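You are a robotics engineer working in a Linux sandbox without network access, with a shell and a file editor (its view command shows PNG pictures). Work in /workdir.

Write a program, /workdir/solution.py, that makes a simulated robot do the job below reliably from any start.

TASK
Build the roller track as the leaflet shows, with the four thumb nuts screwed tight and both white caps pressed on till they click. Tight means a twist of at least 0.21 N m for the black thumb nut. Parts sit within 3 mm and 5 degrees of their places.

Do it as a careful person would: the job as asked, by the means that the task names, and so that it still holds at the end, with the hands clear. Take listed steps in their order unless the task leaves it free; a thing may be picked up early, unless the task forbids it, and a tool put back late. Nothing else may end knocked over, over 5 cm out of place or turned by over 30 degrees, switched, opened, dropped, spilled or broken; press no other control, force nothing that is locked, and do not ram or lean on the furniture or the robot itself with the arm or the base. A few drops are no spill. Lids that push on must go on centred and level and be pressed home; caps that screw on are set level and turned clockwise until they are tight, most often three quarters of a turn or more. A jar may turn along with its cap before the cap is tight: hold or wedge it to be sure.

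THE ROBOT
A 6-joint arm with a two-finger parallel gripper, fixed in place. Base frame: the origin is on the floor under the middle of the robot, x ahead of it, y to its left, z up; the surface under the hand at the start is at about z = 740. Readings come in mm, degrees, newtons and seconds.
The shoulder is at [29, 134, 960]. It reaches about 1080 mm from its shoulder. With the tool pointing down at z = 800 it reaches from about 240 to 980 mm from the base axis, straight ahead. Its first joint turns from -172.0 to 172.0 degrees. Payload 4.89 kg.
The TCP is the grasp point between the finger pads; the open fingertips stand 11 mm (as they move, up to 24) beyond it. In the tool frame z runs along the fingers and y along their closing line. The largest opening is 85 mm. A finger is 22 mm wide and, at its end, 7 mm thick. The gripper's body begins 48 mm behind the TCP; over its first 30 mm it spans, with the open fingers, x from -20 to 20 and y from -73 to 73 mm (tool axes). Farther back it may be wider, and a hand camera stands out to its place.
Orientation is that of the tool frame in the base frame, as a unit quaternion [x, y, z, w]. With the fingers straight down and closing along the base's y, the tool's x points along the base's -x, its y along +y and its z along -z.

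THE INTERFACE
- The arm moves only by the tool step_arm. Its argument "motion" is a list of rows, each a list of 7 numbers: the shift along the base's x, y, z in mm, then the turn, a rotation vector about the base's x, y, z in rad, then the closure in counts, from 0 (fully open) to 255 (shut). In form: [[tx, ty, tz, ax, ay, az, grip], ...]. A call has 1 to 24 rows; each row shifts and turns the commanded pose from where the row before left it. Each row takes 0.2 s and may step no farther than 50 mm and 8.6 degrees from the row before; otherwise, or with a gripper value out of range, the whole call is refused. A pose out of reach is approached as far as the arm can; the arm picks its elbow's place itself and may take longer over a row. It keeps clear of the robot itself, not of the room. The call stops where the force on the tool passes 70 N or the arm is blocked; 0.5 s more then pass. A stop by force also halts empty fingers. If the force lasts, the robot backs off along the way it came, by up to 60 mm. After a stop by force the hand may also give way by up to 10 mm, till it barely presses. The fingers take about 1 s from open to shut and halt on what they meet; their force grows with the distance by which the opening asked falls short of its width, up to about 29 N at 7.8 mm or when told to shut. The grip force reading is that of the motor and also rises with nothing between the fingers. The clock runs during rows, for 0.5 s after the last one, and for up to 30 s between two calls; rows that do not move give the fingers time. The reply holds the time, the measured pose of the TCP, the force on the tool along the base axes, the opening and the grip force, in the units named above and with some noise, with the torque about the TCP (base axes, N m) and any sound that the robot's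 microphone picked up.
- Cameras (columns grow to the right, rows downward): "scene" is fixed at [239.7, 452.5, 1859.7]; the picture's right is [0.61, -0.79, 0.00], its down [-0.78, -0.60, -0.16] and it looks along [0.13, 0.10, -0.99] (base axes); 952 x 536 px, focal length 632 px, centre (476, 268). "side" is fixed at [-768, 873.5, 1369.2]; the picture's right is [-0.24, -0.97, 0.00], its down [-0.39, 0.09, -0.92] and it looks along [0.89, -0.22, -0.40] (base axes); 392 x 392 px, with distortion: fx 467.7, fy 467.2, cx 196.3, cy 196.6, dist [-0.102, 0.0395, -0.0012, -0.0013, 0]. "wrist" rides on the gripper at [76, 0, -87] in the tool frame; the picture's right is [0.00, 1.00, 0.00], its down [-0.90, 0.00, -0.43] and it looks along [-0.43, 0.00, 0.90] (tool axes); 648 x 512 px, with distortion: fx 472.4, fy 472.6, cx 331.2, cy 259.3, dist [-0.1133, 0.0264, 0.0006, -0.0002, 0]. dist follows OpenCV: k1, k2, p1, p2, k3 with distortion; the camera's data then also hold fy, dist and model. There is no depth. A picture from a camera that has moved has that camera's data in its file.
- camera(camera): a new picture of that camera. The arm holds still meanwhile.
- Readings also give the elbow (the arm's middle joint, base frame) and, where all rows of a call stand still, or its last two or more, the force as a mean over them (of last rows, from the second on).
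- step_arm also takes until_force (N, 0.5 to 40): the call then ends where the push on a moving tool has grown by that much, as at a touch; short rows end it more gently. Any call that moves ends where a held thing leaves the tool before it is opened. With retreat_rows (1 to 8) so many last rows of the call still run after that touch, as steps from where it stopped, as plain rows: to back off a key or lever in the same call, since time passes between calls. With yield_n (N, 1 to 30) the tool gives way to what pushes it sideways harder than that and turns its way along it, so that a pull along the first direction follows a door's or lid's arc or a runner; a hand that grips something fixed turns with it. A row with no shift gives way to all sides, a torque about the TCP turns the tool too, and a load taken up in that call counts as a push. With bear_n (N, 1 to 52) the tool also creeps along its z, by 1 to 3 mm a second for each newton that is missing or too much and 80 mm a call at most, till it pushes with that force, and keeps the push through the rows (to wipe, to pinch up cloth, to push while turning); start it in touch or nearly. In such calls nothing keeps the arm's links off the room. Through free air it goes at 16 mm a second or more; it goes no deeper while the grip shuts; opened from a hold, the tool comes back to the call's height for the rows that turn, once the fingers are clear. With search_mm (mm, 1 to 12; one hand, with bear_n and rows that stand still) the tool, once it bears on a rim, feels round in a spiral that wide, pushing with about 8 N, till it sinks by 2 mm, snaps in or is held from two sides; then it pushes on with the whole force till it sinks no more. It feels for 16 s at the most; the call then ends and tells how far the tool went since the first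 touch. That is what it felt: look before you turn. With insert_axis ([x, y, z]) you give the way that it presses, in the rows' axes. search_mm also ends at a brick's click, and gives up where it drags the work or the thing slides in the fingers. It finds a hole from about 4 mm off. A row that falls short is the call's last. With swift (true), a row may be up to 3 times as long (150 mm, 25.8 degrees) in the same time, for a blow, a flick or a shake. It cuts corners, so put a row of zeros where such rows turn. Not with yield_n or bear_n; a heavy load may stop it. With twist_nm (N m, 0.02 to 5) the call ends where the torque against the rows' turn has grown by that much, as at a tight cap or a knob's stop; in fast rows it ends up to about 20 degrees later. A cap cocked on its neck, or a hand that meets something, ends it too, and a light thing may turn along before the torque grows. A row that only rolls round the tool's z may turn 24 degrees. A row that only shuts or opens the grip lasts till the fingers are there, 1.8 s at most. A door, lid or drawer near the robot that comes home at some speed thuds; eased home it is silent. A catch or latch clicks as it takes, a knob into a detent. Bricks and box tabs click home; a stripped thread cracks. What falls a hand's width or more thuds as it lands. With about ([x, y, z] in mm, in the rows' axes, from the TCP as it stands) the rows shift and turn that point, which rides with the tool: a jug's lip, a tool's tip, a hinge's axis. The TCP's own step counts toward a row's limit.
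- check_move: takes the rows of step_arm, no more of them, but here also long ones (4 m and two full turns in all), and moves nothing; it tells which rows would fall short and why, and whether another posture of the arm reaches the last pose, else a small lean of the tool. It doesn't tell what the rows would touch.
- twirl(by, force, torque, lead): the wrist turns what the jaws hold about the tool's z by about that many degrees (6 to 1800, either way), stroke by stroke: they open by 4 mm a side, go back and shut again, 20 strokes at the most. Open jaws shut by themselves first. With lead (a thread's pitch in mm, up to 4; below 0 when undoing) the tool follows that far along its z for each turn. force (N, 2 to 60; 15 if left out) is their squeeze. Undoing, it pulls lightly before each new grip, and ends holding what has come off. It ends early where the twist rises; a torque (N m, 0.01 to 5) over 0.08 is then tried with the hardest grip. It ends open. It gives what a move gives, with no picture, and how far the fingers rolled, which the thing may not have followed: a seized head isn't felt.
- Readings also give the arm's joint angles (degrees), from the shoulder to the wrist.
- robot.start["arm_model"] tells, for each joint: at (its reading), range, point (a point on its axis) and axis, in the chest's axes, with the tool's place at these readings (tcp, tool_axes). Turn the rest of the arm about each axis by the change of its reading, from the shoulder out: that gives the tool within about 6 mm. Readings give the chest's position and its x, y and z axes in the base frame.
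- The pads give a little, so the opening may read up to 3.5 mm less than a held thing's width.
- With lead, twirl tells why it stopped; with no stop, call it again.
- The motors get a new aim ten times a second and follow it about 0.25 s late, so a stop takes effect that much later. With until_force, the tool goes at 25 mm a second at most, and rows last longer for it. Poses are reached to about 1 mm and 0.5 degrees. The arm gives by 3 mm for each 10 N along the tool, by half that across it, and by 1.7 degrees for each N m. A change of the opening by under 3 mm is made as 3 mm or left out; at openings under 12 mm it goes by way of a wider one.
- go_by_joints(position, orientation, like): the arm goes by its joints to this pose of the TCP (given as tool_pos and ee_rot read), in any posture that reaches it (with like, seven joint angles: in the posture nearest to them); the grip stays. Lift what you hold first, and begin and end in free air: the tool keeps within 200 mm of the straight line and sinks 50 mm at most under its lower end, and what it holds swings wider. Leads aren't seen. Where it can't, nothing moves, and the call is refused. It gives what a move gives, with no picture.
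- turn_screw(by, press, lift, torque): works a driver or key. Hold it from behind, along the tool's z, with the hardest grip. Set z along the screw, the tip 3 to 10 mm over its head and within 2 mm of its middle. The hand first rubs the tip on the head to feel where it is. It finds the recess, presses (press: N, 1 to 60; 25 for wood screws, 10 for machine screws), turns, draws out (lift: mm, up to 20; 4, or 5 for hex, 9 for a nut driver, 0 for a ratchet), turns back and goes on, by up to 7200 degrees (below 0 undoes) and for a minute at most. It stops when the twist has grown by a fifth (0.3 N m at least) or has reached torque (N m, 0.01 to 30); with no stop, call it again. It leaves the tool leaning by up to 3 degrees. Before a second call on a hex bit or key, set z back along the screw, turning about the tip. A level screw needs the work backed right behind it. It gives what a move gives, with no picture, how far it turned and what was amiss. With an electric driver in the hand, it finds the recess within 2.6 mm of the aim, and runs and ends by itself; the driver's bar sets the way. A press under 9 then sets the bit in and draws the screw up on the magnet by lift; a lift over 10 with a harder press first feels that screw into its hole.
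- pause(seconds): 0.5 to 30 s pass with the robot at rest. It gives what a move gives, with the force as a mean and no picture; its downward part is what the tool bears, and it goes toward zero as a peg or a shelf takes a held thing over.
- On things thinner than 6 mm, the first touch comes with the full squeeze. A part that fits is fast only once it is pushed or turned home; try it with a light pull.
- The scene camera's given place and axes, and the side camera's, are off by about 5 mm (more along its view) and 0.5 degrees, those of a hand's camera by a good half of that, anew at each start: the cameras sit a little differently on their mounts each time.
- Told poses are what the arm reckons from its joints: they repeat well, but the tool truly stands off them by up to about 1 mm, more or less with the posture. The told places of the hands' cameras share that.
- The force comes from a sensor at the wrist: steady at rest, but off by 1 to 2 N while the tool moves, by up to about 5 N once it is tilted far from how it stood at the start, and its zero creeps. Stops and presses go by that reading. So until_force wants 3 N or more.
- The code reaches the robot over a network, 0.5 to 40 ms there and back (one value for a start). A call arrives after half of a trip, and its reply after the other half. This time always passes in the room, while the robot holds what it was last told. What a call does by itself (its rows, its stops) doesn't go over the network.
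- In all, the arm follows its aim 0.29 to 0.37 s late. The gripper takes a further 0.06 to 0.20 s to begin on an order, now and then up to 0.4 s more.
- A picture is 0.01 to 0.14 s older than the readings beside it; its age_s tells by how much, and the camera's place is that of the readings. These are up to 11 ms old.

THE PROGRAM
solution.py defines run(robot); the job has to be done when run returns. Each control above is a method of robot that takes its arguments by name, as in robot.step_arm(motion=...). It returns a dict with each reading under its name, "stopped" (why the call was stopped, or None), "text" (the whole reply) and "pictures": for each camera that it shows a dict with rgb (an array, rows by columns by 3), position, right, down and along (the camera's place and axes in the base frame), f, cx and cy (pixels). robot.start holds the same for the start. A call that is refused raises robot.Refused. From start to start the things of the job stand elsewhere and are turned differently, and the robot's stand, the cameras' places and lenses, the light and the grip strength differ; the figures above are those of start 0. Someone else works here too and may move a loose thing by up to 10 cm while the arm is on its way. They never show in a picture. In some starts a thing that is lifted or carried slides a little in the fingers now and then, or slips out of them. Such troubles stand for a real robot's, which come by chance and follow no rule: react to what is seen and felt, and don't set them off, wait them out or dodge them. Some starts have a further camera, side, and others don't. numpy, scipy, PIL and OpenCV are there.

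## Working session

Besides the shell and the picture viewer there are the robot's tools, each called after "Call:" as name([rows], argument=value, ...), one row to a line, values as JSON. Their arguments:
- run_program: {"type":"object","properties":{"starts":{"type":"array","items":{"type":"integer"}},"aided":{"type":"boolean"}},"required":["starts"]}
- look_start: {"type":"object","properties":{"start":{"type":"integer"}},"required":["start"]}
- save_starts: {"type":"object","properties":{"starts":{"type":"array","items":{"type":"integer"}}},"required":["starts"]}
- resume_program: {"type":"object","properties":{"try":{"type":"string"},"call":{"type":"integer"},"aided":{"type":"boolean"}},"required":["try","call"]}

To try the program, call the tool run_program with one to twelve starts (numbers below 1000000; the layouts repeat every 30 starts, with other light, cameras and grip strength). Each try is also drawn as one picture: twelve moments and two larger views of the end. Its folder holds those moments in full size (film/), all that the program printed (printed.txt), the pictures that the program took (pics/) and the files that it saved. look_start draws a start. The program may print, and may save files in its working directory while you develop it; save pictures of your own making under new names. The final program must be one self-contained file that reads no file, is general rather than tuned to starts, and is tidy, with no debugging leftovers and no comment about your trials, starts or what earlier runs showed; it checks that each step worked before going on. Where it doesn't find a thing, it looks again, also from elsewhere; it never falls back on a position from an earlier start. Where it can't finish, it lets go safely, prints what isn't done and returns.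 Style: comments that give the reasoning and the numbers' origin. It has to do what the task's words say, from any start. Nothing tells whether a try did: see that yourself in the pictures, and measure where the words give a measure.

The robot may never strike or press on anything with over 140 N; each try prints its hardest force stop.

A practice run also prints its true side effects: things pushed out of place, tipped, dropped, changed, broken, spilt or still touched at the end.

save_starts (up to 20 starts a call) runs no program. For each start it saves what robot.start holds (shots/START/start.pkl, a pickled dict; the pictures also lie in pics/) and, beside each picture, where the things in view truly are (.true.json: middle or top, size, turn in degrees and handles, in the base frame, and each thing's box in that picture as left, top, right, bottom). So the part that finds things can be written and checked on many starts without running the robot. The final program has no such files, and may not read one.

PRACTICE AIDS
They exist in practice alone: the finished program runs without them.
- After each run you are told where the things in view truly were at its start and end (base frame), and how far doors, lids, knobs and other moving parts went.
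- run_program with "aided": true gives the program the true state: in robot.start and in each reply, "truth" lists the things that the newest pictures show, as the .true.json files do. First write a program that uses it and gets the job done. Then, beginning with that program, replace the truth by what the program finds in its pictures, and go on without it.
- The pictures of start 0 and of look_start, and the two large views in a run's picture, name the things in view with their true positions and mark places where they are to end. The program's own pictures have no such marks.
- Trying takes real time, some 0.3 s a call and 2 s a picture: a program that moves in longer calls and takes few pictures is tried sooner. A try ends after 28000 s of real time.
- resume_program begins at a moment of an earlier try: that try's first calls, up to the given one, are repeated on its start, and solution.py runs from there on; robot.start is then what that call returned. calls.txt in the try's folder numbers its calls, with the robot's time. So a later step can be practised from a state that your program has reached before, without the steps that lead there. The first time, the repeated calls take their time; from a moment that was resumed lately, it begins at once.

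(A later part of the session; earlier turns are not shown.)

```bash
cd /workdir && cat src/p1* src/p2*
```

```text
"""Builds the roller track: rails, rollers, guide bars, thumb nuts, end stop and caps, in the leaflet's order.

The scene camera only shows where the mat lies. All else is measured with the wrist camera, by fitting
the edges of simple models of the parts to pictures from several sides. Parts are set in by feel, and
each step is checked, by sight or by force, before the next. After any trouble the table is looked at
anew and the step is tried again.
"""
import contextlib
import functools
import itertools

import cv2
import numpy as np
from scipy.spatial.transform import Rotation

# ---------------------------------------------------------------------------------------------
# Geometry (mm and degrees throughout)
# ---------------------------------------------------------------------------------------------

X, Y, Z = np.eye(3)


def unit(v):
    return v / np.maximum(np.linalg.norm(v, axis=-1, keepdims=True), 1e-12)


def cross(a, b):
    """As np.cross for two vectors, but many times faster."""
    return np.array([a[1] * b[2] - a[2] * b[1], a[2] * b[0] - a[0] * b[2], a[0] * b[1] - a[1] * b[0]])


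def rotation(vector):
    """The matrix of a rotation vector in degrees."""
    return cv2.Rodrigues(np.radians(np.asarray(vector, float)))[0]


def rotation_vector(R):
    return np.degrees(Rotation.from_matrix(R).as_rotvec())


def level(v):
    """The level direction of a vector."""
    return unit(v * [1, 1, 0])


def angle(a, b):
    return np.degrees(np.arctan2(np.linalg.norm(cross(a, b)), a @ b))


def bearing(a, b):
    """The turn about the vertical that leads from direction a to direction b."""
    return np.degrees(np.arctan2(cross(a, b)[2], a[:2] @ b[:2]))


def swing(a, b):
    """The least rotation that takes direction a to direction b."""
    axis = cross(a, b)
    if np.linalg.norm(axis) < 1e-9:
        axis = cross(a, X if abs(a[0]) < 0.9 else Y)
    return rotation(unit(axis) * angle(a, b))


def axes(x, z):
    """The frame with this z, and its x as near to the given x as can be."""
    y = unit(cross(z, x))
    return np.column_stack([cross(y, z), y, z])


def ramp(value, low, high):
    return np.clip((value - low) / (high - low), 0, 1)


class Pose:
    """A place p and axes R. Calling it takes points from its own frame to the outer one."""

    def __init__(self, p=(0, 0, 0), R=np.eye(3)):
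        self.p, self.R = np.array(p, float), np.array(R, float)

    def __call__(self, points):
        return np.asarray(points, float) @ self.R.T + self.p

    def __matmul__(self, other):
        return Pose(self(other.p), self.R @ other.R)

    def inv(self):
        return Pose(-self.R.T @ self.p, self.R.T)

    def shifted(self, by):
        return Pose(self.p + by, self.R)

    def turned(self, R, about):
        return Pose(about + R @ (self.p - about), R @ self.R)

    def nudged(self, x):
        """Moved along (x[:3]) and turned about (x[3:]) its own axes."""
        return self @ Pose(x[:3], rotation(x[3:]))


def box(xs, ys, zs):
    return np.array(list(itertools.product(xs, ys, zs)), float)


def ring(radius, z, x=0, y=0):
    a = np.linspace(0, 2 * np.pi, 32, endpoint=False)
    return np.column_stack([x + radius * np.cos(a), y + radius * np.sin(a), np.full(32, z)])


def rectangle(xs, ys, z):
    return box(xs, ys, [z])[[0, 1, 3, 2]]


def lathe(*profile):
    """The corners of a round body about z, from (radius, z) pairs."""
    return np.vstack([ring(radius, z) for radius, z in profile])


def box_distance(points, pose, half):
    outside = np.abs((points - pose.p) @ pose.R) - half
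    return np.linalg.norm(np.maximum(outside, 0), axis=-1) + np.minimum(outside.max(-1), 0)


def tilt(pose, up=Z):
    return angle(pose.R[:, 2], up)

# ---------------------------------------------------------------------------------------------
# The kit and the hand, as measured in close pictures
# ---------------------------------------------------------------------------------------------

# The plate's frame: origin in the middle of its top, x towards the two pins, y towards the leaflet.
PLATE = (155.5, 97.5)
MAT_X, MAT_Y = (-430, 430), (-225, 115)
MAT_Z, TABLE_Z = -14, -26
PLATE_OVER_FLOOR = 766                  # the table's 740 and the 26 above
STUD_X, STUD_Y, STUD_TOP = 140, 85, 49
PIN_Y, PIN_TOP = 28, 55
NOTCHES = (-112.5, -67.5, -22.5, 22.5, 67.5, 112.5)


def turns(axis, *degrees):
    return [rotation(axis * d) for d in degrees]


def both(first, then):
    return [b @ a for a in first for b in then]


class Kind:
    """One sort of part. Its frame is at its middle, with z up as it is mounted and x lengthwise.

    band     the range of z in which the pads are to hold it; they always close along its y
    holds    the places along it at which it may be held, towards the camera's side of the hand
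    lies     the rotations in which it may be found lying
    alike    the rotations that leave it the same
    axis     the axis that it is round about, if any
    hulls    the convex pieces that make its outline
    creases  closed lines on its faces, each with the face's normal; holes the same for dark patches
    """

    def __init__(self, name, colour, count, size, band, lies, alike, holds=(0,), axis=None,
                 hulls=None, creases=(), holes=()):
        self.name, self.colour, self.count, self.half = name, colour, count, np.array(size) / 2
        self.band, self.holds, self.lies, self.alike, self.axis = band, holds, lies, alike, axis
        self.corners = box(*zip(-self.half, self.half))
        self.hulls, self.creases, self.holes = hulls or [self.corners], creases, holes
        self.points = np.vstack(self.hulls)
        self.width = size[1]


def block(name, colour, count, size, hole_x, notches=(), **more):
    x, y, z = np.array(size) / 2
    holes = [(ring(4.7, side * z, end * hole_x), side * Z) for side in (1, -1) for end in (1, -1)]
    creases = [(rectangle((-x, x), (-y, y), side * z), side * Z) for side in (1, -1)]
    creases += [(rectangle((-x, x), (-z, z), side * y)[:, [0, 2, 1]], side * Y) for side in (1, -1)]
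    # A notch runs in by 11 from the rail's +y side. It is 12 wide at the top and 8.6 below, and 12 deep.
    for at, side in itertools.product(notches, (1, -1)):
        creases += [(box([at + 6 * side], (y - 10, y - 3), [z]), Z), (box([at + 4.3 * side], [y], (z - 3, z - 10)), Y)]
    return Kind(name, colour, count, size, creases=creases, holes=holes, **more)


def end_ring(end):
    """The upper side of the black ring, 3 wide, at one end of a roller's tube."""
    arc = ring(12.5, 71 * end)[np.arange(-5, 6), ::-1]
    return np.vstack([arc, arc[::-1] + 3 * end * X]), Z


END_FOR_END = turns(Z, 0, 180)
ANY_SPIN = turns(Z, *range(0, 360, 15))
ANY_WAY_UP = turns(X, 0, 180) + both(turns(X, 45, 90), ANY_SPIN[::3])
RAIL = block("rail", "blue", 2, (304, 18, 24), STUD_X, NOTCHES, band=(-6, 12), holds=(0, 45, -45),
             lies=both(turns(X, 0, 90, -90, 180), END_FOR_END), alike=turns(Z, 0))
BAR = block("guide bar", "yellow", 2, (304, 18, 16), STUD_X, band=(0, 8), holds=(0, 45, -45),
            lies=turns(X, 0, 90), alike=END_FOR_END)
STOP = block("end stop", "red", 1, (90, 16, 46), PIN_Y, band=(10, 23), lies=turns(X, 0, 90), alike=END_FOR_END)
NUT = Kind("thumb nut", "black", 4, (29.5, 29.5, 16), band=(-3, 8), lies=ANY_WAY_UP, alike=ANY_SPIN, axis=Z,
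           hulls=[lathe((14.75, -3), (14.75, 8)), lathe((8, -8), (8, -3))],
           holes=[(ring(4.25, 8), Z), (ring(4.25, -8), -Z)])
CAP = Kind("cap", "white", 2, (16, 16, 17), band=(-8.5, 5.5), holds=(0, 5), lies=ANY_WAY_UP, alike=ANY_SPIN, axis=Z,
           hulls=[lathe((8, -8.5), (8, 5.5), (5, 8.5))], holes=[(ring(4.2, -8.5), -Z)])
ROLLER = Kind("roller", "steel", 6, (172, 25, 25), band=(-7, 7), lies=turns(X, 0), axis=X,
              alike=both(END_FOR_END, turns(X, 0, *range(-30, 31, 4))), holes=[end_ring(1), end_ring(-1)],
              hulls=[lathe((12.5, -71), (12.5, 71))[:, ::-1], lathe((4, -86), (4, 86))[:, ::-1]])
KINDS = (RAIL, BAR, STOP, ROLLER, NUT, CAP)
BASE = Kind("base plate", "grey", 1, (2 * PLATE[0], 2 * PLATE[1], -MAT_Z), band=None, lies=None, alike=None,
            hulls=[rectangle((-PLATE[0], PLATE[0]), (-PLATE[1], PLATE[1]), 0)])       # its top, whose edges are sharp


def solids(*spans):
    """(middle, half sizes) of boxes that are given by their ranges in x, y and z."""
    return [(Pose(np.mean(span, 1)), np.ptp(span, axis=1) / 2) for span in spans]


# The table, the mat and the cradle's two wooden sides stay put; the plate, with its posts, can slide.
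FURNITURE = solids(((-900, 900), (MAT_Y[0] - 40, 600), (TABLE_Z - 80, TABLE_Z)), (MAT_X, MAT_Y, (-60, MAT_Z)),
                   *[((x - 4, x + 4), (-210, 100), (MAT_Z, 5)) for x in (225, 385)])
POSTS = [(x * STUD_X, y * STUD_Y, STUD_TOP) for x in (1, -1) for y in (1, -1)]
POSTS += [(STUD_X, y * PIN_Y, PIN_TOP) for y in (1, -1)]
# All that the finished track can hide of the plate's edges: rails with bars, nuts, and the end stop.
TRACK = [box((-152, 152), (y - 9, y + 9), (0, 40)) for y in (STUD_Y, -STUD_Y)]
TRACK += [box((x - 15, x + 15), (y - 15, y + 15), (45, 56)) for x, y, _ in POSTS[:4]]
TRACK += [box((STUD_X - 8, STUD_X + 8), (-45, 45), (0, 63))]
FITTINGS = solids(((-PLATE[0], PLATE[0]), (-PLATE[1], PLATE[1]), (-60, 0)),
                  *[((x - 4, x + 4), (y - 4, y + 4), (0, top)) for x, y, top in POSTS])

STEEPEST = 67                           # leaning farther, the gripper's body meets the table

# The wrist camera in the tool's frame, as the robot tells it.
CAMERA = Pose((76.4, 0.05, -86.7), [[0, -0.90266, -0.43036], [1, 0, 0], [0, -0.43036, 0.90266]])


def tip_length(opening):
    """How far the fingertips stand beyond the TCP: they swing on links 57 mm long."""
    return 24.5 - 57.15 + np.sqrt(57.15 ** 2 - (opening / 2 - 6.1) ** 2)


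def finger_hulls(opening):
    """Pad, back, knuckle and links of both fingers, each as the corners of a sheared box."""
    h, t = opening / 2, tip_length(opening)

    def piece(width, z0, ys0, z1, ys1):
        return np.vstack([box((-width, width), ys0, [z0]), box((-width, width), ys1, [z1])])

    pieces = [piece(11, t, (h, h + 7), t - 38, (h, h + 7)),
              piece(8, t - 5, (h + 7, h + 12), t - 38, (h + 7, h + 16)),
              piece(20, t - 36, (h + 1, h + 19), t - 52, (h + 1, h + 19)),
              piece(20, t - 46, (h + 3, h + 33), -85, (8, 52 + h / 2))]
    return [corners * [1, side, 1] for side in (1, -1) for corners in pieces]


def fill(corners, spacing):
    """Points on the skin of a sheared box, at most `spacing` apart."""
    grid = corners.reshape(2, 2, 2, 3)
    for axis in range(3):
        first, last = np.split(grid, 2, axis)
        n = int(np.linalg.norm(last - first, axis=-1).max() / spacing) + 2
        grid = np.concatenate([first + t * (last - first) for t in np.linspace(0, 1, n)], axis)
    skin = np.ones(grid.shape[:3], bool)
    skin[1:-1, 1:-1, 1:-1] = False
    return grid[skin]


@functools.lru_cache(None)
def finger_points(opening):
    # Pads and backs come near the studs, 8 thick, so their points lie closer than that.
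    return np.vstack([fill(hull, 6 if i % 4 < 2 else 14) for i, hull in enumerate(finger_hulls(opening))])


# Balls (x, y, z, radius) round the gripper's body, the camera and the wrist, in the tool's frame.
HAND_BALLS = np.array([[0, 0, -115, 42], [0, 0, -150, 42], [0, 0, -190, 48], [0, 0, -242, 62],
                       [85, 0, -105, 32], [50, 0, -130, 25]], float)
```

```bash
cd /workdir && cat src/p3* src/p4*
```

```text
# ---------------------------------------------------------------------------------------------
# Pictures
# ---------------------------------------------------------------------------------------------

class View:
    """A picture with its camera. For the wrist camera, opening tells what the fingers hide and
    mount how the camera really sits against its told place."""

    def __init__(self, picture, opening=None, mount=Pose()):
        self.rgb = picture["rgb"].astype(np.float32)
        u, _, vt = np.linalg.svd(np.column_stack([picture[k] for k in ("right", "down", "along")]))
        self.told = Pose(picture["position"], u @ vt)
        self.tool = self.told @ CAMERA.inv()
        self.f = np.array([picture["f"], picture.get("fy", picture["f"])])
        self.c = np.array([picture["cx"], picture["cy"]])
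        self.dist = np.array(picture.get("dist", np.zeros(5)), float)
        self.opening = opening
        self.maps = {}
        self.set_mount(mount)

    def set_mount(self, mount, margin=4):
        self.pose = self.told @ mount
        self.free = np.zeros(self.rgb.shape[:2], np.uint8)
        self.free[3:-3, 3:-3] = 1
        if self.opening is not None:
            self.hide([self.tool(hull) for hull in finger_hulls(self.opening)], margin)

    def hide(self, hulls, margin):
        for hull in hulls:
            outline = cv2.convexHull(self.project(hull).astype(np.int32))
            cv2.fillConvexPoly(self.free, outline, 0)
            cv2.polylines(self.free, [outline], True, 0, 2 * margin)

    def flat(self, points, pose=None):
        pose = pose or self.pose
        d = (points - pose.p) @ pose.R
        return d[..., :2] / np.maximum(d[..., 2:], 1.0)

    def project(self, points, pose=None):
        flat = self.flat(points, pose)
        x, y = flat[..., 0], flat[..., 1]
        k1, k2, p1, p2, k3 = self.dist
        r2 = np.minimum(x * x + y * y, 1.2)     # beyond the corners the lens model folds back
        g = 1 + r2 * (k1 + r2 * (k2 + r2 * k3))
        bent = [x * g + p2 * r2 + 2 * x * (p1 * y + p2 * x), y * g + p1 * r2 + 2 * y * (p1 * y + p2 * x)]
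        return np.clip(np.stack(bent, -1) * self.f + self.c, -2e4, 2e4)

    def likeness(self, colour):
        """0 to 1 for each pixel. Ratios of the channels don't mind shadows; the mat, whose green
        is known, takes out the camera's cast and exposure."""
        if colour not in self.maps:
            log = np.log(cv2.GaussianBlur(self.rgb, (0, 0), 1.0) + 4)
            light = log[..., 1]
            a, b = light - log[..., 0], log[..., 2] - light
            mat = (a > 0.3) & (b < 0) & (b > -0.45)
            if mat.mean() > 0.02:
                a, b = a - np.median(a[mat]) + 0.55, b - np.median(b[mat]) - 0.15
            light = light - (np.median(light[mat]) if mat.mean() > 0.02 else np.log(75))
            grey = ramp(np.hypot(a - 0.09, b - 0.07), 0.32, 0.18)
            self.maps = {"green": ramp(a - b, 0.3, 0.6) * ramp(a, 0.1, 0.3), "blue": ramp(b, 0.3, 0.55),
                         "yellow": ramp(-b, 0.55, 0.95), "red": ramp(-a, 0.35, 0.85),
                         "black": grey * ramp(light, 0.3, 0), "white": grey * ramp(light, -0.1, 0.35),
                         "steel": grey * ramp(light, -0.5, -0.1), "grey": grey, "dark": -light}
            self.maps = {name: image.astype(np.float32) for name, image in self.maps.items()}
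        return self.maps[colour]


def sample(image, pixels):
    pixels = pixels.astype(np.float32)
    return cv2.remap(image, pixels[..., 0], pixels[..., 1], cv2.INTER_LINEAR)


def along_line(view, pose, corners, spacing=3):
    """Points about every `spacing` px round a closed line, with their pixels and outward normals."""
    ahead = np.roll(corners, -1, 0) - corners
    px = view.project(pose(corners))
    ends = np.concatenate([[0], np.cumsum(np.linalg.norm(np.roll(px, -1, 0) - px, axis=1) + 1e-9)])
    n = int(np.clip(ends[-1] / spacing, 12, 500))
    s = (np.arange(n) + 0.5) * ends[-1] / n
    i = np.searchsorted(ends, s) - 1
    points = corners[i] + ahead[i] * ((s - ends[i]) / (ends[i + 1] - ends[i]))[:, None]
    pixels = view.project(pose(points))
    tangents = unit(view.project(pose(points + 0.1 * unit(ahead[i]))) - pixels)
    sense = 1 if cv2.contourArea(view.flat(pose(corners)).astype(np.float32), oriented=True) > 0 else -1
    return points, pixels, tangents[:, ::-1] * [sense, -sense]


def find_edges(view, image, pixels, normals, reach, least):
    """The strongest step within reach across each normal, to a fraction of a pixel. In a colour
    picture any step counts, in a likeness only a fall. Also tells which points could be seen and
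    which had a step of at least `least`."""
    steps = np.arange(-reach - 1.5, reach + 1.6, 0.5)
    lines = pixels[:, None] + steps[None, :, None] * normals[:, None]
    sideways = (normals[:, ::-1] * [1, -1])[:, None]
    profile = sum(sample(image, lines + k * sideways) for k in (-1.2, 0, 1.2)) / 3
    slope = profile[:, :-4] - profile[:, 4:]
    slope = np.linalg.norm(slope, axis=-1) if slope.ndim == 3 else slope
    at = steps[2:-2]
    k = np.argmax(slope[:, 1:-1] * (1 - 0.3 * (at[1:-1] / reach) ** 2), 1) + 1
    a, b, c = (slope[np.arange(len(k)), k + d] for d in (-1, 0, 1))
    offset = at[k] + 0.5 * np.clip(0.5 * (c - a) / np.maximum(2 * b - a - c, 1e-6), -1, 1)
    found = pixels + offset[:, None] * normals
    seen = (sample(view.free, np.stack([pixels, found], 1)) > 0).all(1)
    return found, seen, seen & (b > least) & (b >= 0.97 * np.maximum(a, c))


def solve(residuals, spread, scale, so_far=0):
    """The step that best clears the residuals, with Cauchy weights against false edges. spread is
    how far each unknown is expected to go in all, so_far how far it has gone."""
    n = len(spread)
    hold = np.diag(1 / np.asarray(spread, float) ** 2)
    x = np.zeros(n)
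    r = residuals(x)
    J = np.column_stack([(residuals(1e-3 * e) - r) / 1e-3 for e in np.eye(n)])
    for _ in range(6):
        e = r + J @ x
        w = 1 / (1 + (e / scale) ** 2)
        x = x - np.linalg.solve(J.T @ (J * w[:, None]) + hold, J.T @ (w * e) + hold @ (x + so_far))
    return x


def visible_lines(view, kind, pose):
    """(sort, points, pixels, normals) for each line of a part that this view should show."""
    outlines = [hull[cv2.convexHull(view.flat(pose(hull)).astype(np.float32), returnPoints=False)[:, 0]]
                for hull in kind.hulls]
    for corners in outlines:
        points, pixels, normals = along_line(view, pose, corners)
        outer = np.ones(len(points), bool)
        for other in outlines:
            if other is not corners:
                shape = view.project(pose(other)).astype(np.float32)
                outer &= [cv2.pointPolygonTest(shape, tuple(p), False) < 0 for p in pixels]
        if outer.any():
            yield "outline", points[outer], pixels[outer], normals[outer]
    eye = pose.inv()(view.pose.p)
    for sort, lines in (("crease", kind.creases), ("hole", kind.holes)):
        for corners, normal in lines:
            if unit(eye - corners.mean(0)) @ normal > 0.3:
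                yield sort, *along_line(view, pose, corners, 1.5 if sort == "hole" else 3)


def match_lines(view, kind, pose, reach):
    """Where the part's lines really are. From afar only the part's colour and the dark of its
    holes tell its edges from others; close up the plain picture is sharper."""
    for sort, points, pixels, normals in visible_lines(view, kind, pose):
        if sort == "hole":
            edges = find_edges(view, view.likeness("dark"), pixels, normals, min(reach, 6), 0.08)
        elif reach <= 3:
            edges = find_edges(view, view.rgb, pixels, normals, reach, 7)
        elif sort == "outline":
            edges = find_edges(view, view.likeness(kind.colour), pixels, normals, reach, 0.12)
        else:
            continue
        yield sort, points, pixels, normals, *edges


FREE, FLAT = (20, 20, 20, 30, 30, 30), (20, 20, 0.01, 0.01, 0.01, 5)
WIDE, NARROW = (24, 12, 6, 4, 3, 2, 2), (5, 3, 3, 2, 2)


def fit(kind, pose, views, spread=FREE, reaches=WIDE):
    """Draws a part's pose onto its edges in the views, looking for them within so many px each time.
    spread: see solve; along and about the part's axes."""
    if kind.axis is not None:           # a spin about its own axis doesn't show
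        spread = np.where(np.r_[0, 0, 0, kind.axis], 0.01, spread)
    moved = np.zeros(6)
    for reach in reaches:
        matches = []
        for view in views:
            lines = [(points[good], found[good], normals[good])
                     for _, points, _, normals, found, _, good in match_lines(view, kind, pose, reach)]
            if lines:
                matches.append((view, *map(np.vstack, zip(*lines))))
        if not matches:
            break

        def residuals(x):
            there = pose.nudged(x)
            return np.concatenate([((view.project(there(points)) - found) * normals).sum(1)
                                   for view, points, found, normals in matches])

        step = solve(residuals, spread, max(0.5, reach / 4), moved)
        pose, moved = pose.nudged(step), moved + step
    return pose


def judge(kind, pose, views):
    """How well the views bear a pose out, as (evidence, agreement). The evidence ranks poses: each
    point of a line adds to it if an edge is there and takes from it if not, so a pose gains nothing
    by hiding holes and notches. The agreement, from 0 to 1, tells a part from a look-alike."""
    hits = {"colour": [], "outline": [], "crease": [], "hole": []}
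    for view in views:
        for sort, points, pixels, normals, found, seen, good in match_lines(view, kind, pose, 3):
            hits[sort].extend((good * np.exp(-((found - pixels) ** 2).sum(1) / 3))[seen])
            if sort == "outline":
                # A roller's flanks mirror what is round it, so its colour is taken nearer to its middle.
                inside = view.project(pose(points * (0.9, 0.3, 0.3))) if kind is ROLLER else pixels - 3 * normals
                hits["colour"].extend(sample(view.likeness(kind.colour), inside[None])[0][seen])
    if len(hits["outline"]) < 20:
        return -np.inf, 0.0
    evidence = sum(np.sum(hits[sort]) - 0.4 * len(hits[sort]) for sort in ("outline", "crease", "hole"))
    return evidence, np.sqrt(np.mean(hits["colour"]) * np.mean(hits["outline"] + hits["hole"]))


def likeliest(kind, poses, views):
    """The agreement and the pose of the one with the most evidence."""
    (_, agreement), pose = max(((judge(kind, pose, views), pose) for pose in poses), key=lambda result: result[0])
    return agreement, pose


def measure(kind, guesses, views):
    """The best fit from any of the guesses, with its agreement. Shaded sides can draw a free fit
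    askew, so each guess is also fitted without letting it tip at first."""
    poses = [fit(kind, guess, views) for guess in guesses]
    for guess in guesses:
        untipped = fit(kind, guess, views, np.r_[FREE[:3], np.where(np.abs(guess.R[2]) > 0.9, 30, 0.01)])
        poses.append(fit(kind, untipped, views, FREE, NARROW))
    return likeliest(kind, poses, views)


# ---------------------------------------------------------------------------------------------
# The arm
# ---------------------------------------------------------------------------------------------

class Trouble(Exception):
    """A step did not go as it should."""


class Arm:
    """Moves, and what the arm can reach.

    The arm misses its commanded pose by up to 2 mm: steadily within one place, but with 0.3 mm of
    scatter from move to move. So `aim`, the pose that the commands lead to, is carried along from
    row to row, and mended by the mean of the misses since the last long move."""

    # From arm_model: the wrist's middle lies 242 behind the TCP and 134 beside the plane of the
    # arm, a link of 100 joins it to the forearm, and upper arm and forearm span 817 when straight.
    HAND, SIDE, LINK = 242, 134, 100
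    STRETCH = (185, 810)
    ROLL = 160                          # the last joint turns 175 either way

    def __init__(self, robot):
        self.robot = robot
        self.hub = np.add(robot.start["chest position"], robot.start["arm_model"]["point"][0])
        self.closure, self.sounds = 0, []
        self.read(robot.start)
        self.aim, self.readings = self.at, 1

    def read(self, reply):
        self.at = Pose(reply["tool_pos"], Rotation.from_quat(reply["ee_rot"]).as_matrix())
        self.opening = reply["opening"]
        self.force, self.torque = np.array(reply["ft_force"]), np.array(reply["ft_torque"])
        self.stopped, self.short = reply["stopped"], "out of reach" in reply["text"]
        if reply.get("heard"):
            self.sounds.append(reply["heard"])

    def wrist(self, p, z):
        """The wrist link's direction, the forearm's end and the arm's stretch for a TCP at p along z."""
        w = p - self.HAND * z - self.hub
        heading = np.arctan2(w[1], w[0]) - np.arcsin(min(1, self.SIDE / np.hypot(w[0], w[1])))
        side = np.array([-np.sin(heading), np.cos(heading), 0])
        link = unit(cross(side, z))
        end = w + self.LINK * link - self.SIDE * side
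        return link, self.hub + end, np.linalg.norm(end)

    def roll(self, pose):
        link = self.wrist(pose.p, pose.R[:, 2])[0]
        return np.degrees(np.arctan2(-link @ pose.R[:, 1], link @ pose.R[:, 0]))

    def with_roll(self, p, z, roll):
        return Pose(p, rotation(z * roll) @ axes(self.wrist(p, z)[0], z))

    def reaches(self, pose):
        _, end, stretch = self.wrist(pose.p, pose.R[:, 2])
        on_stand = end[2] < self.hub[2] - 95 and np.linalg.norm((end - self.hub)[:2]) < 195     # by check_move
        return self.STRETCH[0] < stretch < self.STRETCH[1] and abs(self.roll(pose)) < self.ROLL and not on_stand

    def balls(self, pose, opening):
        """Middles and radii of points and balls that cover the hand and the wrist's joints."""
        link, end, _ = self.wrist(pose.p, pose.R[:, 2])
        fingers = finger_points(round(opening))
        joint = pose.p - self.HAND * pose.R[:, 2] + self.LINK * link
        return (np.vstack([pose(fingers), pose(HAND_BALLS[:, :3]), joint, end]),
                np.concatenate([np.zeros(len(fingers)), HAND_BALLS[:, 3], [62, 62]]))

    def send(self, rows, **options):
        """Runs rows, 24 to a call, till they end or the arm stops."""
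        for i in range(0, len(rows), 24):
            motion = [[*map(float, row), self.closure] for row in rows[i:i + 24]]
            try:
                self.read(self.robot.step_arm(motion=motion, **options))
            except self.robot.Refused as refusal:
                raise Trouble(f"a move was refused: {refusal}") from None
            if self.stopped or self.short:
                self.aim = self.at
                if "left the tool" in (self.stopped or ""):
                    raise Trouble("the part has slipped out of the fingers")
                return
            for row in rows[i:i + 24]:
                self.aim = Pose(self.aim.p + row[:3], rotation(np.degrees(row[3:])) @ self.aim.R)

    def rows(self, poses, step, turn=8.5):
        rows, last = [], self.aim
        for pose in poses:
            shift, twist = pose.p - last.p, rotation_vector(pose.R @ last.R.T)
            n = int(max(np.linalg.norm(shift) / step, np.linalg.norm(twist) / turn)) + 1
            rows += [np.concatenate([shift, np.radians(twist)]) / n] * n
            last = pose
        return rows

    def mend(self):
        self.readings += 1
        self.aim = self.aim.shifted((self.at.p - self.aim.p) / self.readings)

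    def move(self, *poses, step=45):
        """Through free air. The last row stands still, as the arm follows its aim 0.35 s late."""
        rows = self.rows(poses, step)
        self.send(rows + [np.zeros(6)])
        if np.linalg.norm(self.at.p - poses[-1].p) > 8:
            raise Trouble(f"the arm fell short: {self.stopped or 'out of reach'}")
        if np.linalg.norm(np.abs(rows).sum(0) * [1, 1, 1, 600, 600, 600]) > 70:
            self.aim, self.readings = self.at, 0
        self.mend()

    def feel(self, pose, force, step=3):
        """Straight towards a pose till the push has grown by `force`. Tells whether it has."""
        start = self.aim
        self.send(self.rows([pose], step), until_force=force)
        if self.stopped:                # the commanded pose stays on the line, as far along as the tool got
            way = unit(pose.p - start.p)
            self.aim = pose.shifted(way * (way @ (self.at.p - pose.p)))
        return bool(self.stopped)

    def bear(self, force, search=None):
        """Presses straight down, feeling round in a spiral of that width if it is given."""
        options = {"search_mm": search} if search else {}
        self.send([np.zeros(6)] * 3, bear_n=force, insert_axis=[0, 0, -1], **options)
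        self.aim = self.at

    def rest(self):
        """Stands still, which gives the force as a mean."""
        self.send([np.zeros(6)] * 2)

    def grip(self, opening):
        """The opening falls evenly from 85 at count 0; asking for 0 gives the firmest hold."""
        closure = int(round(255 * (1 - opening / 85)))
        if closure != self.closure:
            self.closure = closure
            self.rest()

    def picture(self, mount):
        reply = self.robot.camera(camera="wrist")
        view = View(reply["pictures"]["wrist"], self.opening, mount)
        self.at = view.tool             # the picture's axes have one more digit than ee_rot
        self.aim = Pose(self.aim.p, self.at.R)
        return view
```

```bash
cd /workdir && cat src/p5*
```

```text
# ---------------------------------------------------------------------------------------------
# The bench: where things are, and the ways between them
# ---------------------------------------------------------------------------------------------

def find_mat(view):
    """The plate's rough pose from a scene picture: the green mat, with the plate as a gap in it,
    is sought as a pattern on the level of the table."""
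    step, span = 5, np.arange(-1300, 1300, 5.0)
    grid = np.dstack([*np.meshgrid(span, span), np.full((len(span),) * 2, PLATE_OVER_FLOOR + MAT_Z)])
    green = sample(view.likeness("green"), view.project(grid))
    around = np.dstack(np.meshgrid(*[np.arange(-520, 521, step)] * 2))

    def match(yaw):
        x, y = np.moveaxis(around @ rotation(Z * yaw)[:2, :2], -1, 0)
        outside = np.maximum(np.abs(x) - MAT_X[1], np.abs(y - np.mean(MAT_Y)) - np.ptp(MAT_Y) / 2)
        pattern = np.select([(np.abs(x) < PLATE[0]) & (np.abs(y) < PLATE[1]), outside < 0, outside < 30], [-1, 1, -1])
        _, best, _, at = cv2.minMaxLoc(cv2.matchTemplate(green, pattern.astype(np.float32), cv2.TM_CCORR))
        return best / (pattern > 0).sum(), yaw, span[at[0]] + 520, span[at[1]] + 520

    rough = max(map(match, range(0, 360, 6)))[1]
    _, yaw, x, y = max(map(match, range(rough - 4, rough + 5)))
    return Pose((x, y, PLATE_OVER_FLOOR), rotation(Z * yaw))


def calibrate(plate, views, z_spread):
    """Fits the plate's pose and the wrist camera's mount together to the edges of plate and mat.
    Views with different turns of the hand tell the two apart. Also gives the median miss in px."""
    outlines = ((rectangle((-PLATE[0], PLATE[0]), (-PLATE[1], PLATE[1]), 0), -1),
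                (rectangle(MAT_X, MAT_Y, MAT_Z), 1))
    mount, moved = Pose(), np.zeros(10)
    for reach in (35, 20, 10, 5, 3, 2, 2):
        matches = []
        for view in views:
            view.set_mount(mount, 15 if reach > 5 else 5)
            for corners, green_inside in outlines:
                points, pixels, normals = along_line(view, plate, corners, 5)
                if reach > 3:
                    image, least = green_inside * view.likeness("green"), 0.12
                else:
                    image, least = view.rgb, 6
                found, _, good = find_edges(view, image, pixels, normals, reach, least)
                if green_inside < 0:    # where the plate's side shows, its top edge is not the outline
                    outward = np.where(np.abs(points[:, :1]) > PLATE[0] - 0.01, X, Y) * np.sign(points)
                    good &= ((plate.inv()(view.pose.p) - points) * outward).sum(1) < -5
                matches.append((view, points[good], found[good], normals[good]))

        def changed(x):
            return plate.nudged(np.r_[x[:3], 0, 0, x[3]]), mount.nudged(x[4:])

        def residuals(x):
            there, camera = changed(x)
            return np.concatenate([((view.project(there(points), view.told @ camera) - found) * normals).sum(1)
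                                   for view, points, found, normals in matches])

        # The mount is off by about 3 mm and 0.3 degrees; the table is level.
        step = solve(residuals, [50, 50, z_spread, 5, 3, 3, 3, 0.3, 0.3, 0.3], max(0.4, reach / 5), moved)
        misses = np.abs(residuals(step))
        (plate, mount), moved = changed(step), moved + step
    for view in views:
        view.set_mount(mount)
    return plate, mount, np.median(misses) if len(misses) > 500 else np.inf


def squared(kind, pose):
    """The same pose with the part's y level if it is round, and its z not downward if it may be either."""
    x, _, z = pose.R.T
    if kind.axis is X:
        return Pose(pose.p, axes(x, unit(Z - x * x[2])))
    if kind.axis is Z and abs(z[2]) < 0.999:
        return Pose(pose.p, axes(Z, z))
    if kind in (BAR, STOP) and z[2] < -0.7:
        return pose.nudged(np.r_[0, 0, 0, 180 * X])
    return pose


class Part:
    def __init__(self, kind, pose):
        self.kind, self.pose, self.mounted = kind, pose, False
        self.turned = 0                 # degrees that a nut has been screwed on

    def is_same(self, other):
        return self.kind is other.kind and np.linalg.norm(self.pose.p - other.pose.p) < 12


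class Bench:
    """What is known of the table, and the arm's ways and looks over it."""

    SAFE = 72                           # over the plate: 8 above the highest thing, a cap on its pin
    LEAFLET = unit(np.array([0, 1, -0.5]))      # it leans back by about 30 degrees, from y = 130 on

    def __init__(self, robot):
        self.robot, self.arm = robot, Arm(robot)
        self.table, self.plate = None, None     # the plate's frame as it lay at first, and as it lies now
        self.mount, self.bias = Pose(), Pose()  # the errors of the camera's told place and of a glance
        self.parts, self.doubtful, self.stale = [], [], False
        self.held, self.grasp = None, None      # the part in the hand and its pose in the tool's frame
        self.lost = None                        # a part that fell, with the place under the hand at the time

    # Ways

    def obstacles(self, without=None):
        """(pose, half sizes) of boxes round all that is known, the table and the mat first."""
        return ([(self.table @ pose, half) for pose, half in FURNITURE]
                + [(self.plate @ pose, half) for pose, half in FITTINGS]
                + [(part.pose, part.kind.half) for part in self.parts if part not in (without, self.held)])

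    def leaflet_gap(self, points, radii):
        local = self.table.inv()(points)
        gap = ([0, 130, TABLE_Z] - local) @ self.LEAFLET
        return (np.maximum(gap, np.abs(local[:, 0]) - 320) - radii).min()

    def clearance(self, pose, opening, without=None):
        """The least distance from the hand to anything known."""
        points, radii = self.arm.balls(pose, opening)
        near = [solid for solid in self.obstacles(without) if box_distance(pose.p, *solid) < 330]
        return min([self.leaflet_gap(points, radii)] + [(box_distance(points, *b) - radii).min() for b in near])

    def aloft(self, pose):
        """The nearest pose, turned alike, that is above everything, off the leaflet and in reach."""
        for _ in range(40):
            points, radii = self.arm.balls(pose, self.arm.opening)
            if self.held:
                points = np.vstack([points, (pose @ self.grasp)(self.held.kind.corners)])
                radii = np.append(radii, np.zeros(8))
            over_table = self.table.inv()(points)[:, 1] + radii > MAT_Y[0] - 60
            low = self.table.p[2] + self.SAFE - (points[:, 2] - radii)[over_table].min(initial=np.inf)
            near = 10 - self.leaflet_gap(points, radii)
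            far = self.arm.wrist(pose.p, pose.R[:, 2])[2] - self.arm.STRETCH[1]
            if max(low, near, far) < 0.5:
                break
            pose = pose.shifted(max(low, 0) * Z - max(near, 0) * self.table.R[:, 1]
                                + max(far, 0) * level(self.arm.hub - pose.p))
        return pose

    def travel(self, goal):
        """Up, across and down. The last joint's angle changes evenly, so it never winds up."""
        arm = self.arm
        ends = [(pose.p, pose.R[:, 2], arm.roll(pose)) for pose in (arm.aim, goal)]
        (p0, z0, roll0), (p1, z1, roll1) = ends
        n = int(max(np.linalg.norm(p1 - p0) / 38, np.hypot(roll1 - roll0, angle(z0, z1)) / 7)) + 1
        way = [self.aloft(arm.with_roll(p0 + t * (p1 - p0), unit(z0 + t * (z1 - z0)), roll0 + t * (roll1 - roll0)))
               for t in np.linspace(0, 1, n + 1)]
        arm.move(*way, goal, step=49)

    def fingertip(self, point):
        """The pose of the shut hand, upright if reach allows, whose tips are at a point."""
        out = level(point - self.arm.hub)
        for lean in range(0, 45, 2):
            R = rotation(cross(out, Z) * lean) @ axes(-out, -Z)
            pose = Pose(point - tip_length(0) * R[:, 2], R)
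            if self.arm.reaches(pose.shifted(50 * Z)):
                break
        return pose

    # Looks

    def look(self, target, distance, heading=0, slant=25):
        """A wrist picture of a point. heading is the way the camera faces, from straight out; slant
        its angle from the vertical (25 with the tool upright). Where reach falls short, the hand
        leans out; for a steep view it may rather turn round the line of sight, which keeps the view."""
        out = level(target - self.arm.hub)
        facing = rotation(Z * heading) @ out
        upright = rotation(cross(facing, Z) * (slant - 25)) @ axes(-facing, -Z)
        sight = CAMERA(unit(np.array([0, 0.08, 1])) * distance)     # a little off centre, away from the fingers
        options = itertools.product(range(0, 61, 4), (0, 180, 160, -160) if slant < 10 else (0,))
        for lean, spin in sorted(options, key=lambda option: option[0] + 20 * bool(option[1])):
            R = rotation(cross(out, Z) * lean) @ upright @ rotation(CAMERA.R[:, 2] * spin)
            pose = Pose(target - R @ sight, R)
            if self.arm.reaches(pose):
                break
        if self.arm.closure:            # the jaws open wide only where there is room
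            self.arm.move(self.aloft(self.arm.aim))
            self.arm.grip(85)
        self.travel(self.aloft(pose))
        return self.arm.picture(self.mount)

    def overview(self, heading=0):
        """Pictures that cover the mat and the table round it, each spot at least twice."""
        xs = (-480, -330, -170, 0, 170, 330)
        if self.table.inv()(self.arm.at.p)[0] > 0:
            xs = xs[::-1]
        return [self.look(self.table([x, -85, MAT_Z]), 430, heading, 15) for x in xs]

    def close_views(self, kind, pose):
        """Views from several sides. A long part is seen across, so that both its ends are in the
        picture, and a rail also from behind, as its notches may face either way."""
        if kind.half[0] < 50:
            return [self.look(pose.p, 215, heading) for heading in (-45, 0, 45)]
        along = level(pose.R[:, 0])
        across = bearing(pose.p - self.arm.hub, along) % 180 - 90
        looks = [(-0.35, across, 28), (0.35, across, 5)]
        if kind is RAIL:
            looks.append((0, across - np.copysign(150, across), 35))
        return [self.look(pose.p + shift * kind.half[0] * along, 120 + kind.half[0], heading, slant)
                for shift, heading, slant in looks]

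    # The plate

    def find_plate(self):
        """Finds the plate and learns how the camera sits. Gives the pictures that were taken for it."""
        scene = self.robot.start["pictures"]["scene"]
        for _ in range(3):
            self.table = self.plate = find_mat(View(scene))
            views = self.overview()
            for x, y, heading, slant in ((90, -10, -80, 20), (60, 20, -30, 35), (0, -30, 0, 10),
                                         (-60, 20, 30, 35), (-90, -10, 80, 20)):
                views.append(self.look(self.table([x, y, 0]), 260, heading, slant))
            plate, self.mount, miss = calibrate(self.table, views, 5)
            if miss < 0.6:
                break
            scene = self.robot.camera(camera="scene")["pictures"]["scene"]      # the arm is elsewhere now
        else:
            raise Trouble("the base plate was not found")
        # Pictures mix up the plate's height with the camera's; a light touch on it settles that.
        touch = self.fingertip(plate([0, -50, 0]))
        self.arm.grip(0)
        self.travel(touch.shifted(25 * Z))
        if not self.arm.feel(touch.shifted(-8 * Z), 4):
            raise Trouble("the base plate is not where it was seen")
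        self.arm.rest()
        self.table, self.mount, _ = calibrate(plate.shifted((self.arm.at.p - touch.p)[2] * Z), views, 0.01)
        self.plate = self.table
        self.bias = self.glance()[1].inv() @ self.plate
        return views

    def glance(self):
        """(agreement, pose) of the plate in one picture. It is always the same view of edges that no
        mounted part can hide, so its error of about 1 mm stays the same too, and is taken out."""
        view = self.look(self.plate.p, 330, bearing(self.plate.p - self.arm.hub, self.plate.R[:, 1]), 30)
        view.hide([self.plate(hull) for hull in TRACK], 3)
        view.hide([part.pose(part.kind.points) for part in self.parts if not part.mounted], 3)
        agreement, pose = likeliest(BASE, [fit(BASE, self.plate, [view], FLAT, r) for r in (NARROW, WIDE)], [view])
        return agreement, pose @ self.bias

    def follow_plate(self):
        """The plate lies loose on the mat, so it is looked at again after every step and every mishap.
        Glances differ by up to 0.7 mm; only a greater change is taken over, and then checked by another."""
        was, headings = self.plate, [0, 25]
        for _ in range(6):
            agreement, seen = self.glance()
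            if agreement > 0.65:
                if np.linalg.norm(seen(BASE.points) - self.plate(BASE.points), axis=1).max() < 1:
                    break
                self.plate = seen
            elif headings:
                views = self.overview(headings.pop(0))[1:5]
                guesses = [was @ Pose(shift) for shift in box(range(-100, 101, 25), range(-100, 101, 25), [0])]
                self.plate = likeliest(BASE, [fit(BASE, guess, views, FLAT) for guess in guesses], views)[1]
        else:
            self.plate = was
            raise Trouble("the base plate is not to be seen")
        for part in self.parts:
            if part.mounted:
                part.pose = self.plate @ was.inv() @ part.pose

    # Loose parts

    def ground(self, points):
        """The points moved up or down on to the mat, the plate or the track."""
        local = self.plate.inv()(points)
        local[..., 2] = np.where((np.abs(local[..., :2]) < PLATE).all(-1), 0, MAT_Z)
        for part in self.parts:
            if part.mounted:            # 10 wider all round, which bridges the gaps between the rollers
                over = (np.abs(part.pose.inv()(points)[..., :2]) < part.kind.half[:2] + 10).all(-1)
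                top = part.pose.p[2] + part.kind.half[2] - self.plate.p[2]
                local[..., 2] = np.where(over, np.maximum(local[..., 2], top), local[..., 2])
        return self.plate(local)

    def colour_map(self, kind, views, grid):
        """How much of a kind's colour the views show at each point of a grid, and where none sees it."""
        known = [part.pose(part.kind.points) for part in self.parts if part.mounted and part.kind is kind]
        if kind is NUT:                 # the plate is as black as a nut
            known.append(self.plate(np.vstack([BASE.points, BASE.points + MAT_Z * Z])))
        liked, seen = np.zeros((2, *grid.shape[:2]), np.float32)
        for view in views:
            likeness = view.likeness(kind.colour) * view.free
            for points in known:
                cv2.fillConvexPoly(likeness, cv2.convexHull(view.project(points).astype(np.int32)), 0)
            pixels = view.project(grid)
            liked += sample(likeness, pixels)
            seen += sample(view.free, pixels)
        return liked / np.maximum(seen, 1), seen == 0

    def sightings(self, kind, views, near=None):
        """(score, rough pose), best first, where the views show a kind's colour within its footprint
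        and not round it. The search covers the table, or 250 mm round the point `near`."""
        step = 2
        low, high = np.array([-760, -420]), np.array([560, 380])
        if near is not None:
            low, high = (self.table.inv()(near)[:2] + side * 250 for side in (-1, 1))
        x, y = np.meshgrid(*(np.arange(a, b, step) for a, b in zip(low, high)))
        middle = self.ground(self.table(np.dstack([x, y, 0 * x]))) + kind.half[2] * Z
        # Of a roller it is the upper side that looks like steel.
        liked, unseen = self.colour_map(kind, views, middle + 9 * Z * (kind is ROLLER))
        length, width = (71, 11) if kind is ROLLER else kind.half[:2]
        span = np.arange(-int(length / step) - 6, int(length / step) + 7) * step
        around = np.dstack(np.meshgrid(span, span))
        scores, yaws = np.zeros((2, *x.shape))
        for yaw in [0] if kind.axis is Z else range(0, 180, 2 if length > 100 else 4):
            local = np.abs(around @ rotation(Z * yaw)[:2, :2])
            outside = np.linalg.norm(local, axis=-1) - width if kind.axis is Z else (local - [length, width]).max(-1)
            inner, rim = outside < 0, (outside > 5) & (outside < 10)
            score = (cv2.filter2D(liked, -1, inner / inner.sum())
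                     - cv2.filter2D(liked + unseen, -1, rim / rim.sum()))
            yaws[score > scores] = yaw
            scores = np.maximum(scores, score)
        scores[(y < MAT_Y[0] - 36) | (x < -660) | ((y > 125) & (np.abs(x) < 320))] = 0     # floor and leaflet
        found = []
        while len(found) < kind.count + 2 and scores.max() > (0.3 if kind.axis is Z else 0.4):
            at = np.unravel_index(scores.argmax(), scores.shape)
            pose = Pose(middle[at], self.table.R @ rotation(Z * yaws[at]))
            found.append((scores[at], pose))
            scores[box_distance(middle, pose, kind.half + 60 * Z) < 7] = 0
        return found

    def missing(self, kind):
        return kind.count - sum(part.kind is kind and part.mounted for part in self.parts)

    def survey(self, views):
        """Finds the loose parts anew. Weak sightings are kept apart, to be looked at if need be."""
        self.parts, self.doubtful, self.stale = [part for part in self.parts if part.mounted], [], False
        for kind in filter(self.missing, KINDS):
            for rank, (score, pose) in enumerate(self.sightings(kind, views)):
                part = Part(kind, fit(kind, pose, views, (8, 8, 3, 3, 3, 3)))
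                (self.parts if rank < self.missing(kind) and score > 0.55 else self.doubtful).append(part)

    def inspect(self, part):
        """Measures a part from close by. Tells whether one was found about where it was thought to be."""
        kind = part.kind
        for _ in range(2):
            views = self.close_views(kind, part.pose)
            found = [pose for _, pose in self.sightings(kind, views, part.pose.p)]
            if not found:
                return False
            rough = min(found, key=lambda pose: np.linalg.norm(pose.p - part.pose.p))
            centred = np.linalg.norm((rough.p - part.pose.p)[:2]) < 25
            part.pose = rough
            if centred:
                break
        agreement, pose = measure(kind, [rough @ Pose(R=lie) for lie in kind.lies], views)
        if kind is RAIL:                # four ways round share one outline, and only the notches tell them apart
            pose = likeliest(kind, [pose @ Pose(R=flip) for flip in both(turns(X, 0, 180), END_FOR_END)], views)[1]
        part.pose = squared(kind, pose)
        return agreement > 0.55 and pose(kind.points)[:, 2].min() > self.table.p[2] + TABLE_Z - 5

    def on_plate(self, part):
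        return (np.abs(self.plate.inv()(part.pose.p)[:2]) < PLATE).all()

    def loose(self, kind):
        """Yields the loose parts of a kind, each freshly measured: first what has fallen or lies in
        the way on the plate, then the nearer ones, which makes room for a hand that leans."""
        if self.stale:
            self.survey(self.overview())
        sure = sorted((part for part in self.parts if not part.mounted),
                      key=lambda part: (not self.on_plate(part), np.linalg.norm(part.pose.p - self.arm.hub)))
        candidates, found, self.lost = [self.lost] * bool(self.lost) + sure + self.doubtful, [], None
        for part in candidates:
            if part.kind is kind and len(found) < self.missing(kind) and not any(map(part.is_same, found)):
                self.parts = [other for other in self.parts if other is not part]
                self.doubtful = [other for other in self.doubtful if other is not part]
                if self.inspect(part) and not any(map(part.is_same, found)):
                    self.parts = [other for other in self.parts if other.mounted or not part.is_same(other)] + [part]
                    found.append(part)
                    yield part
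```

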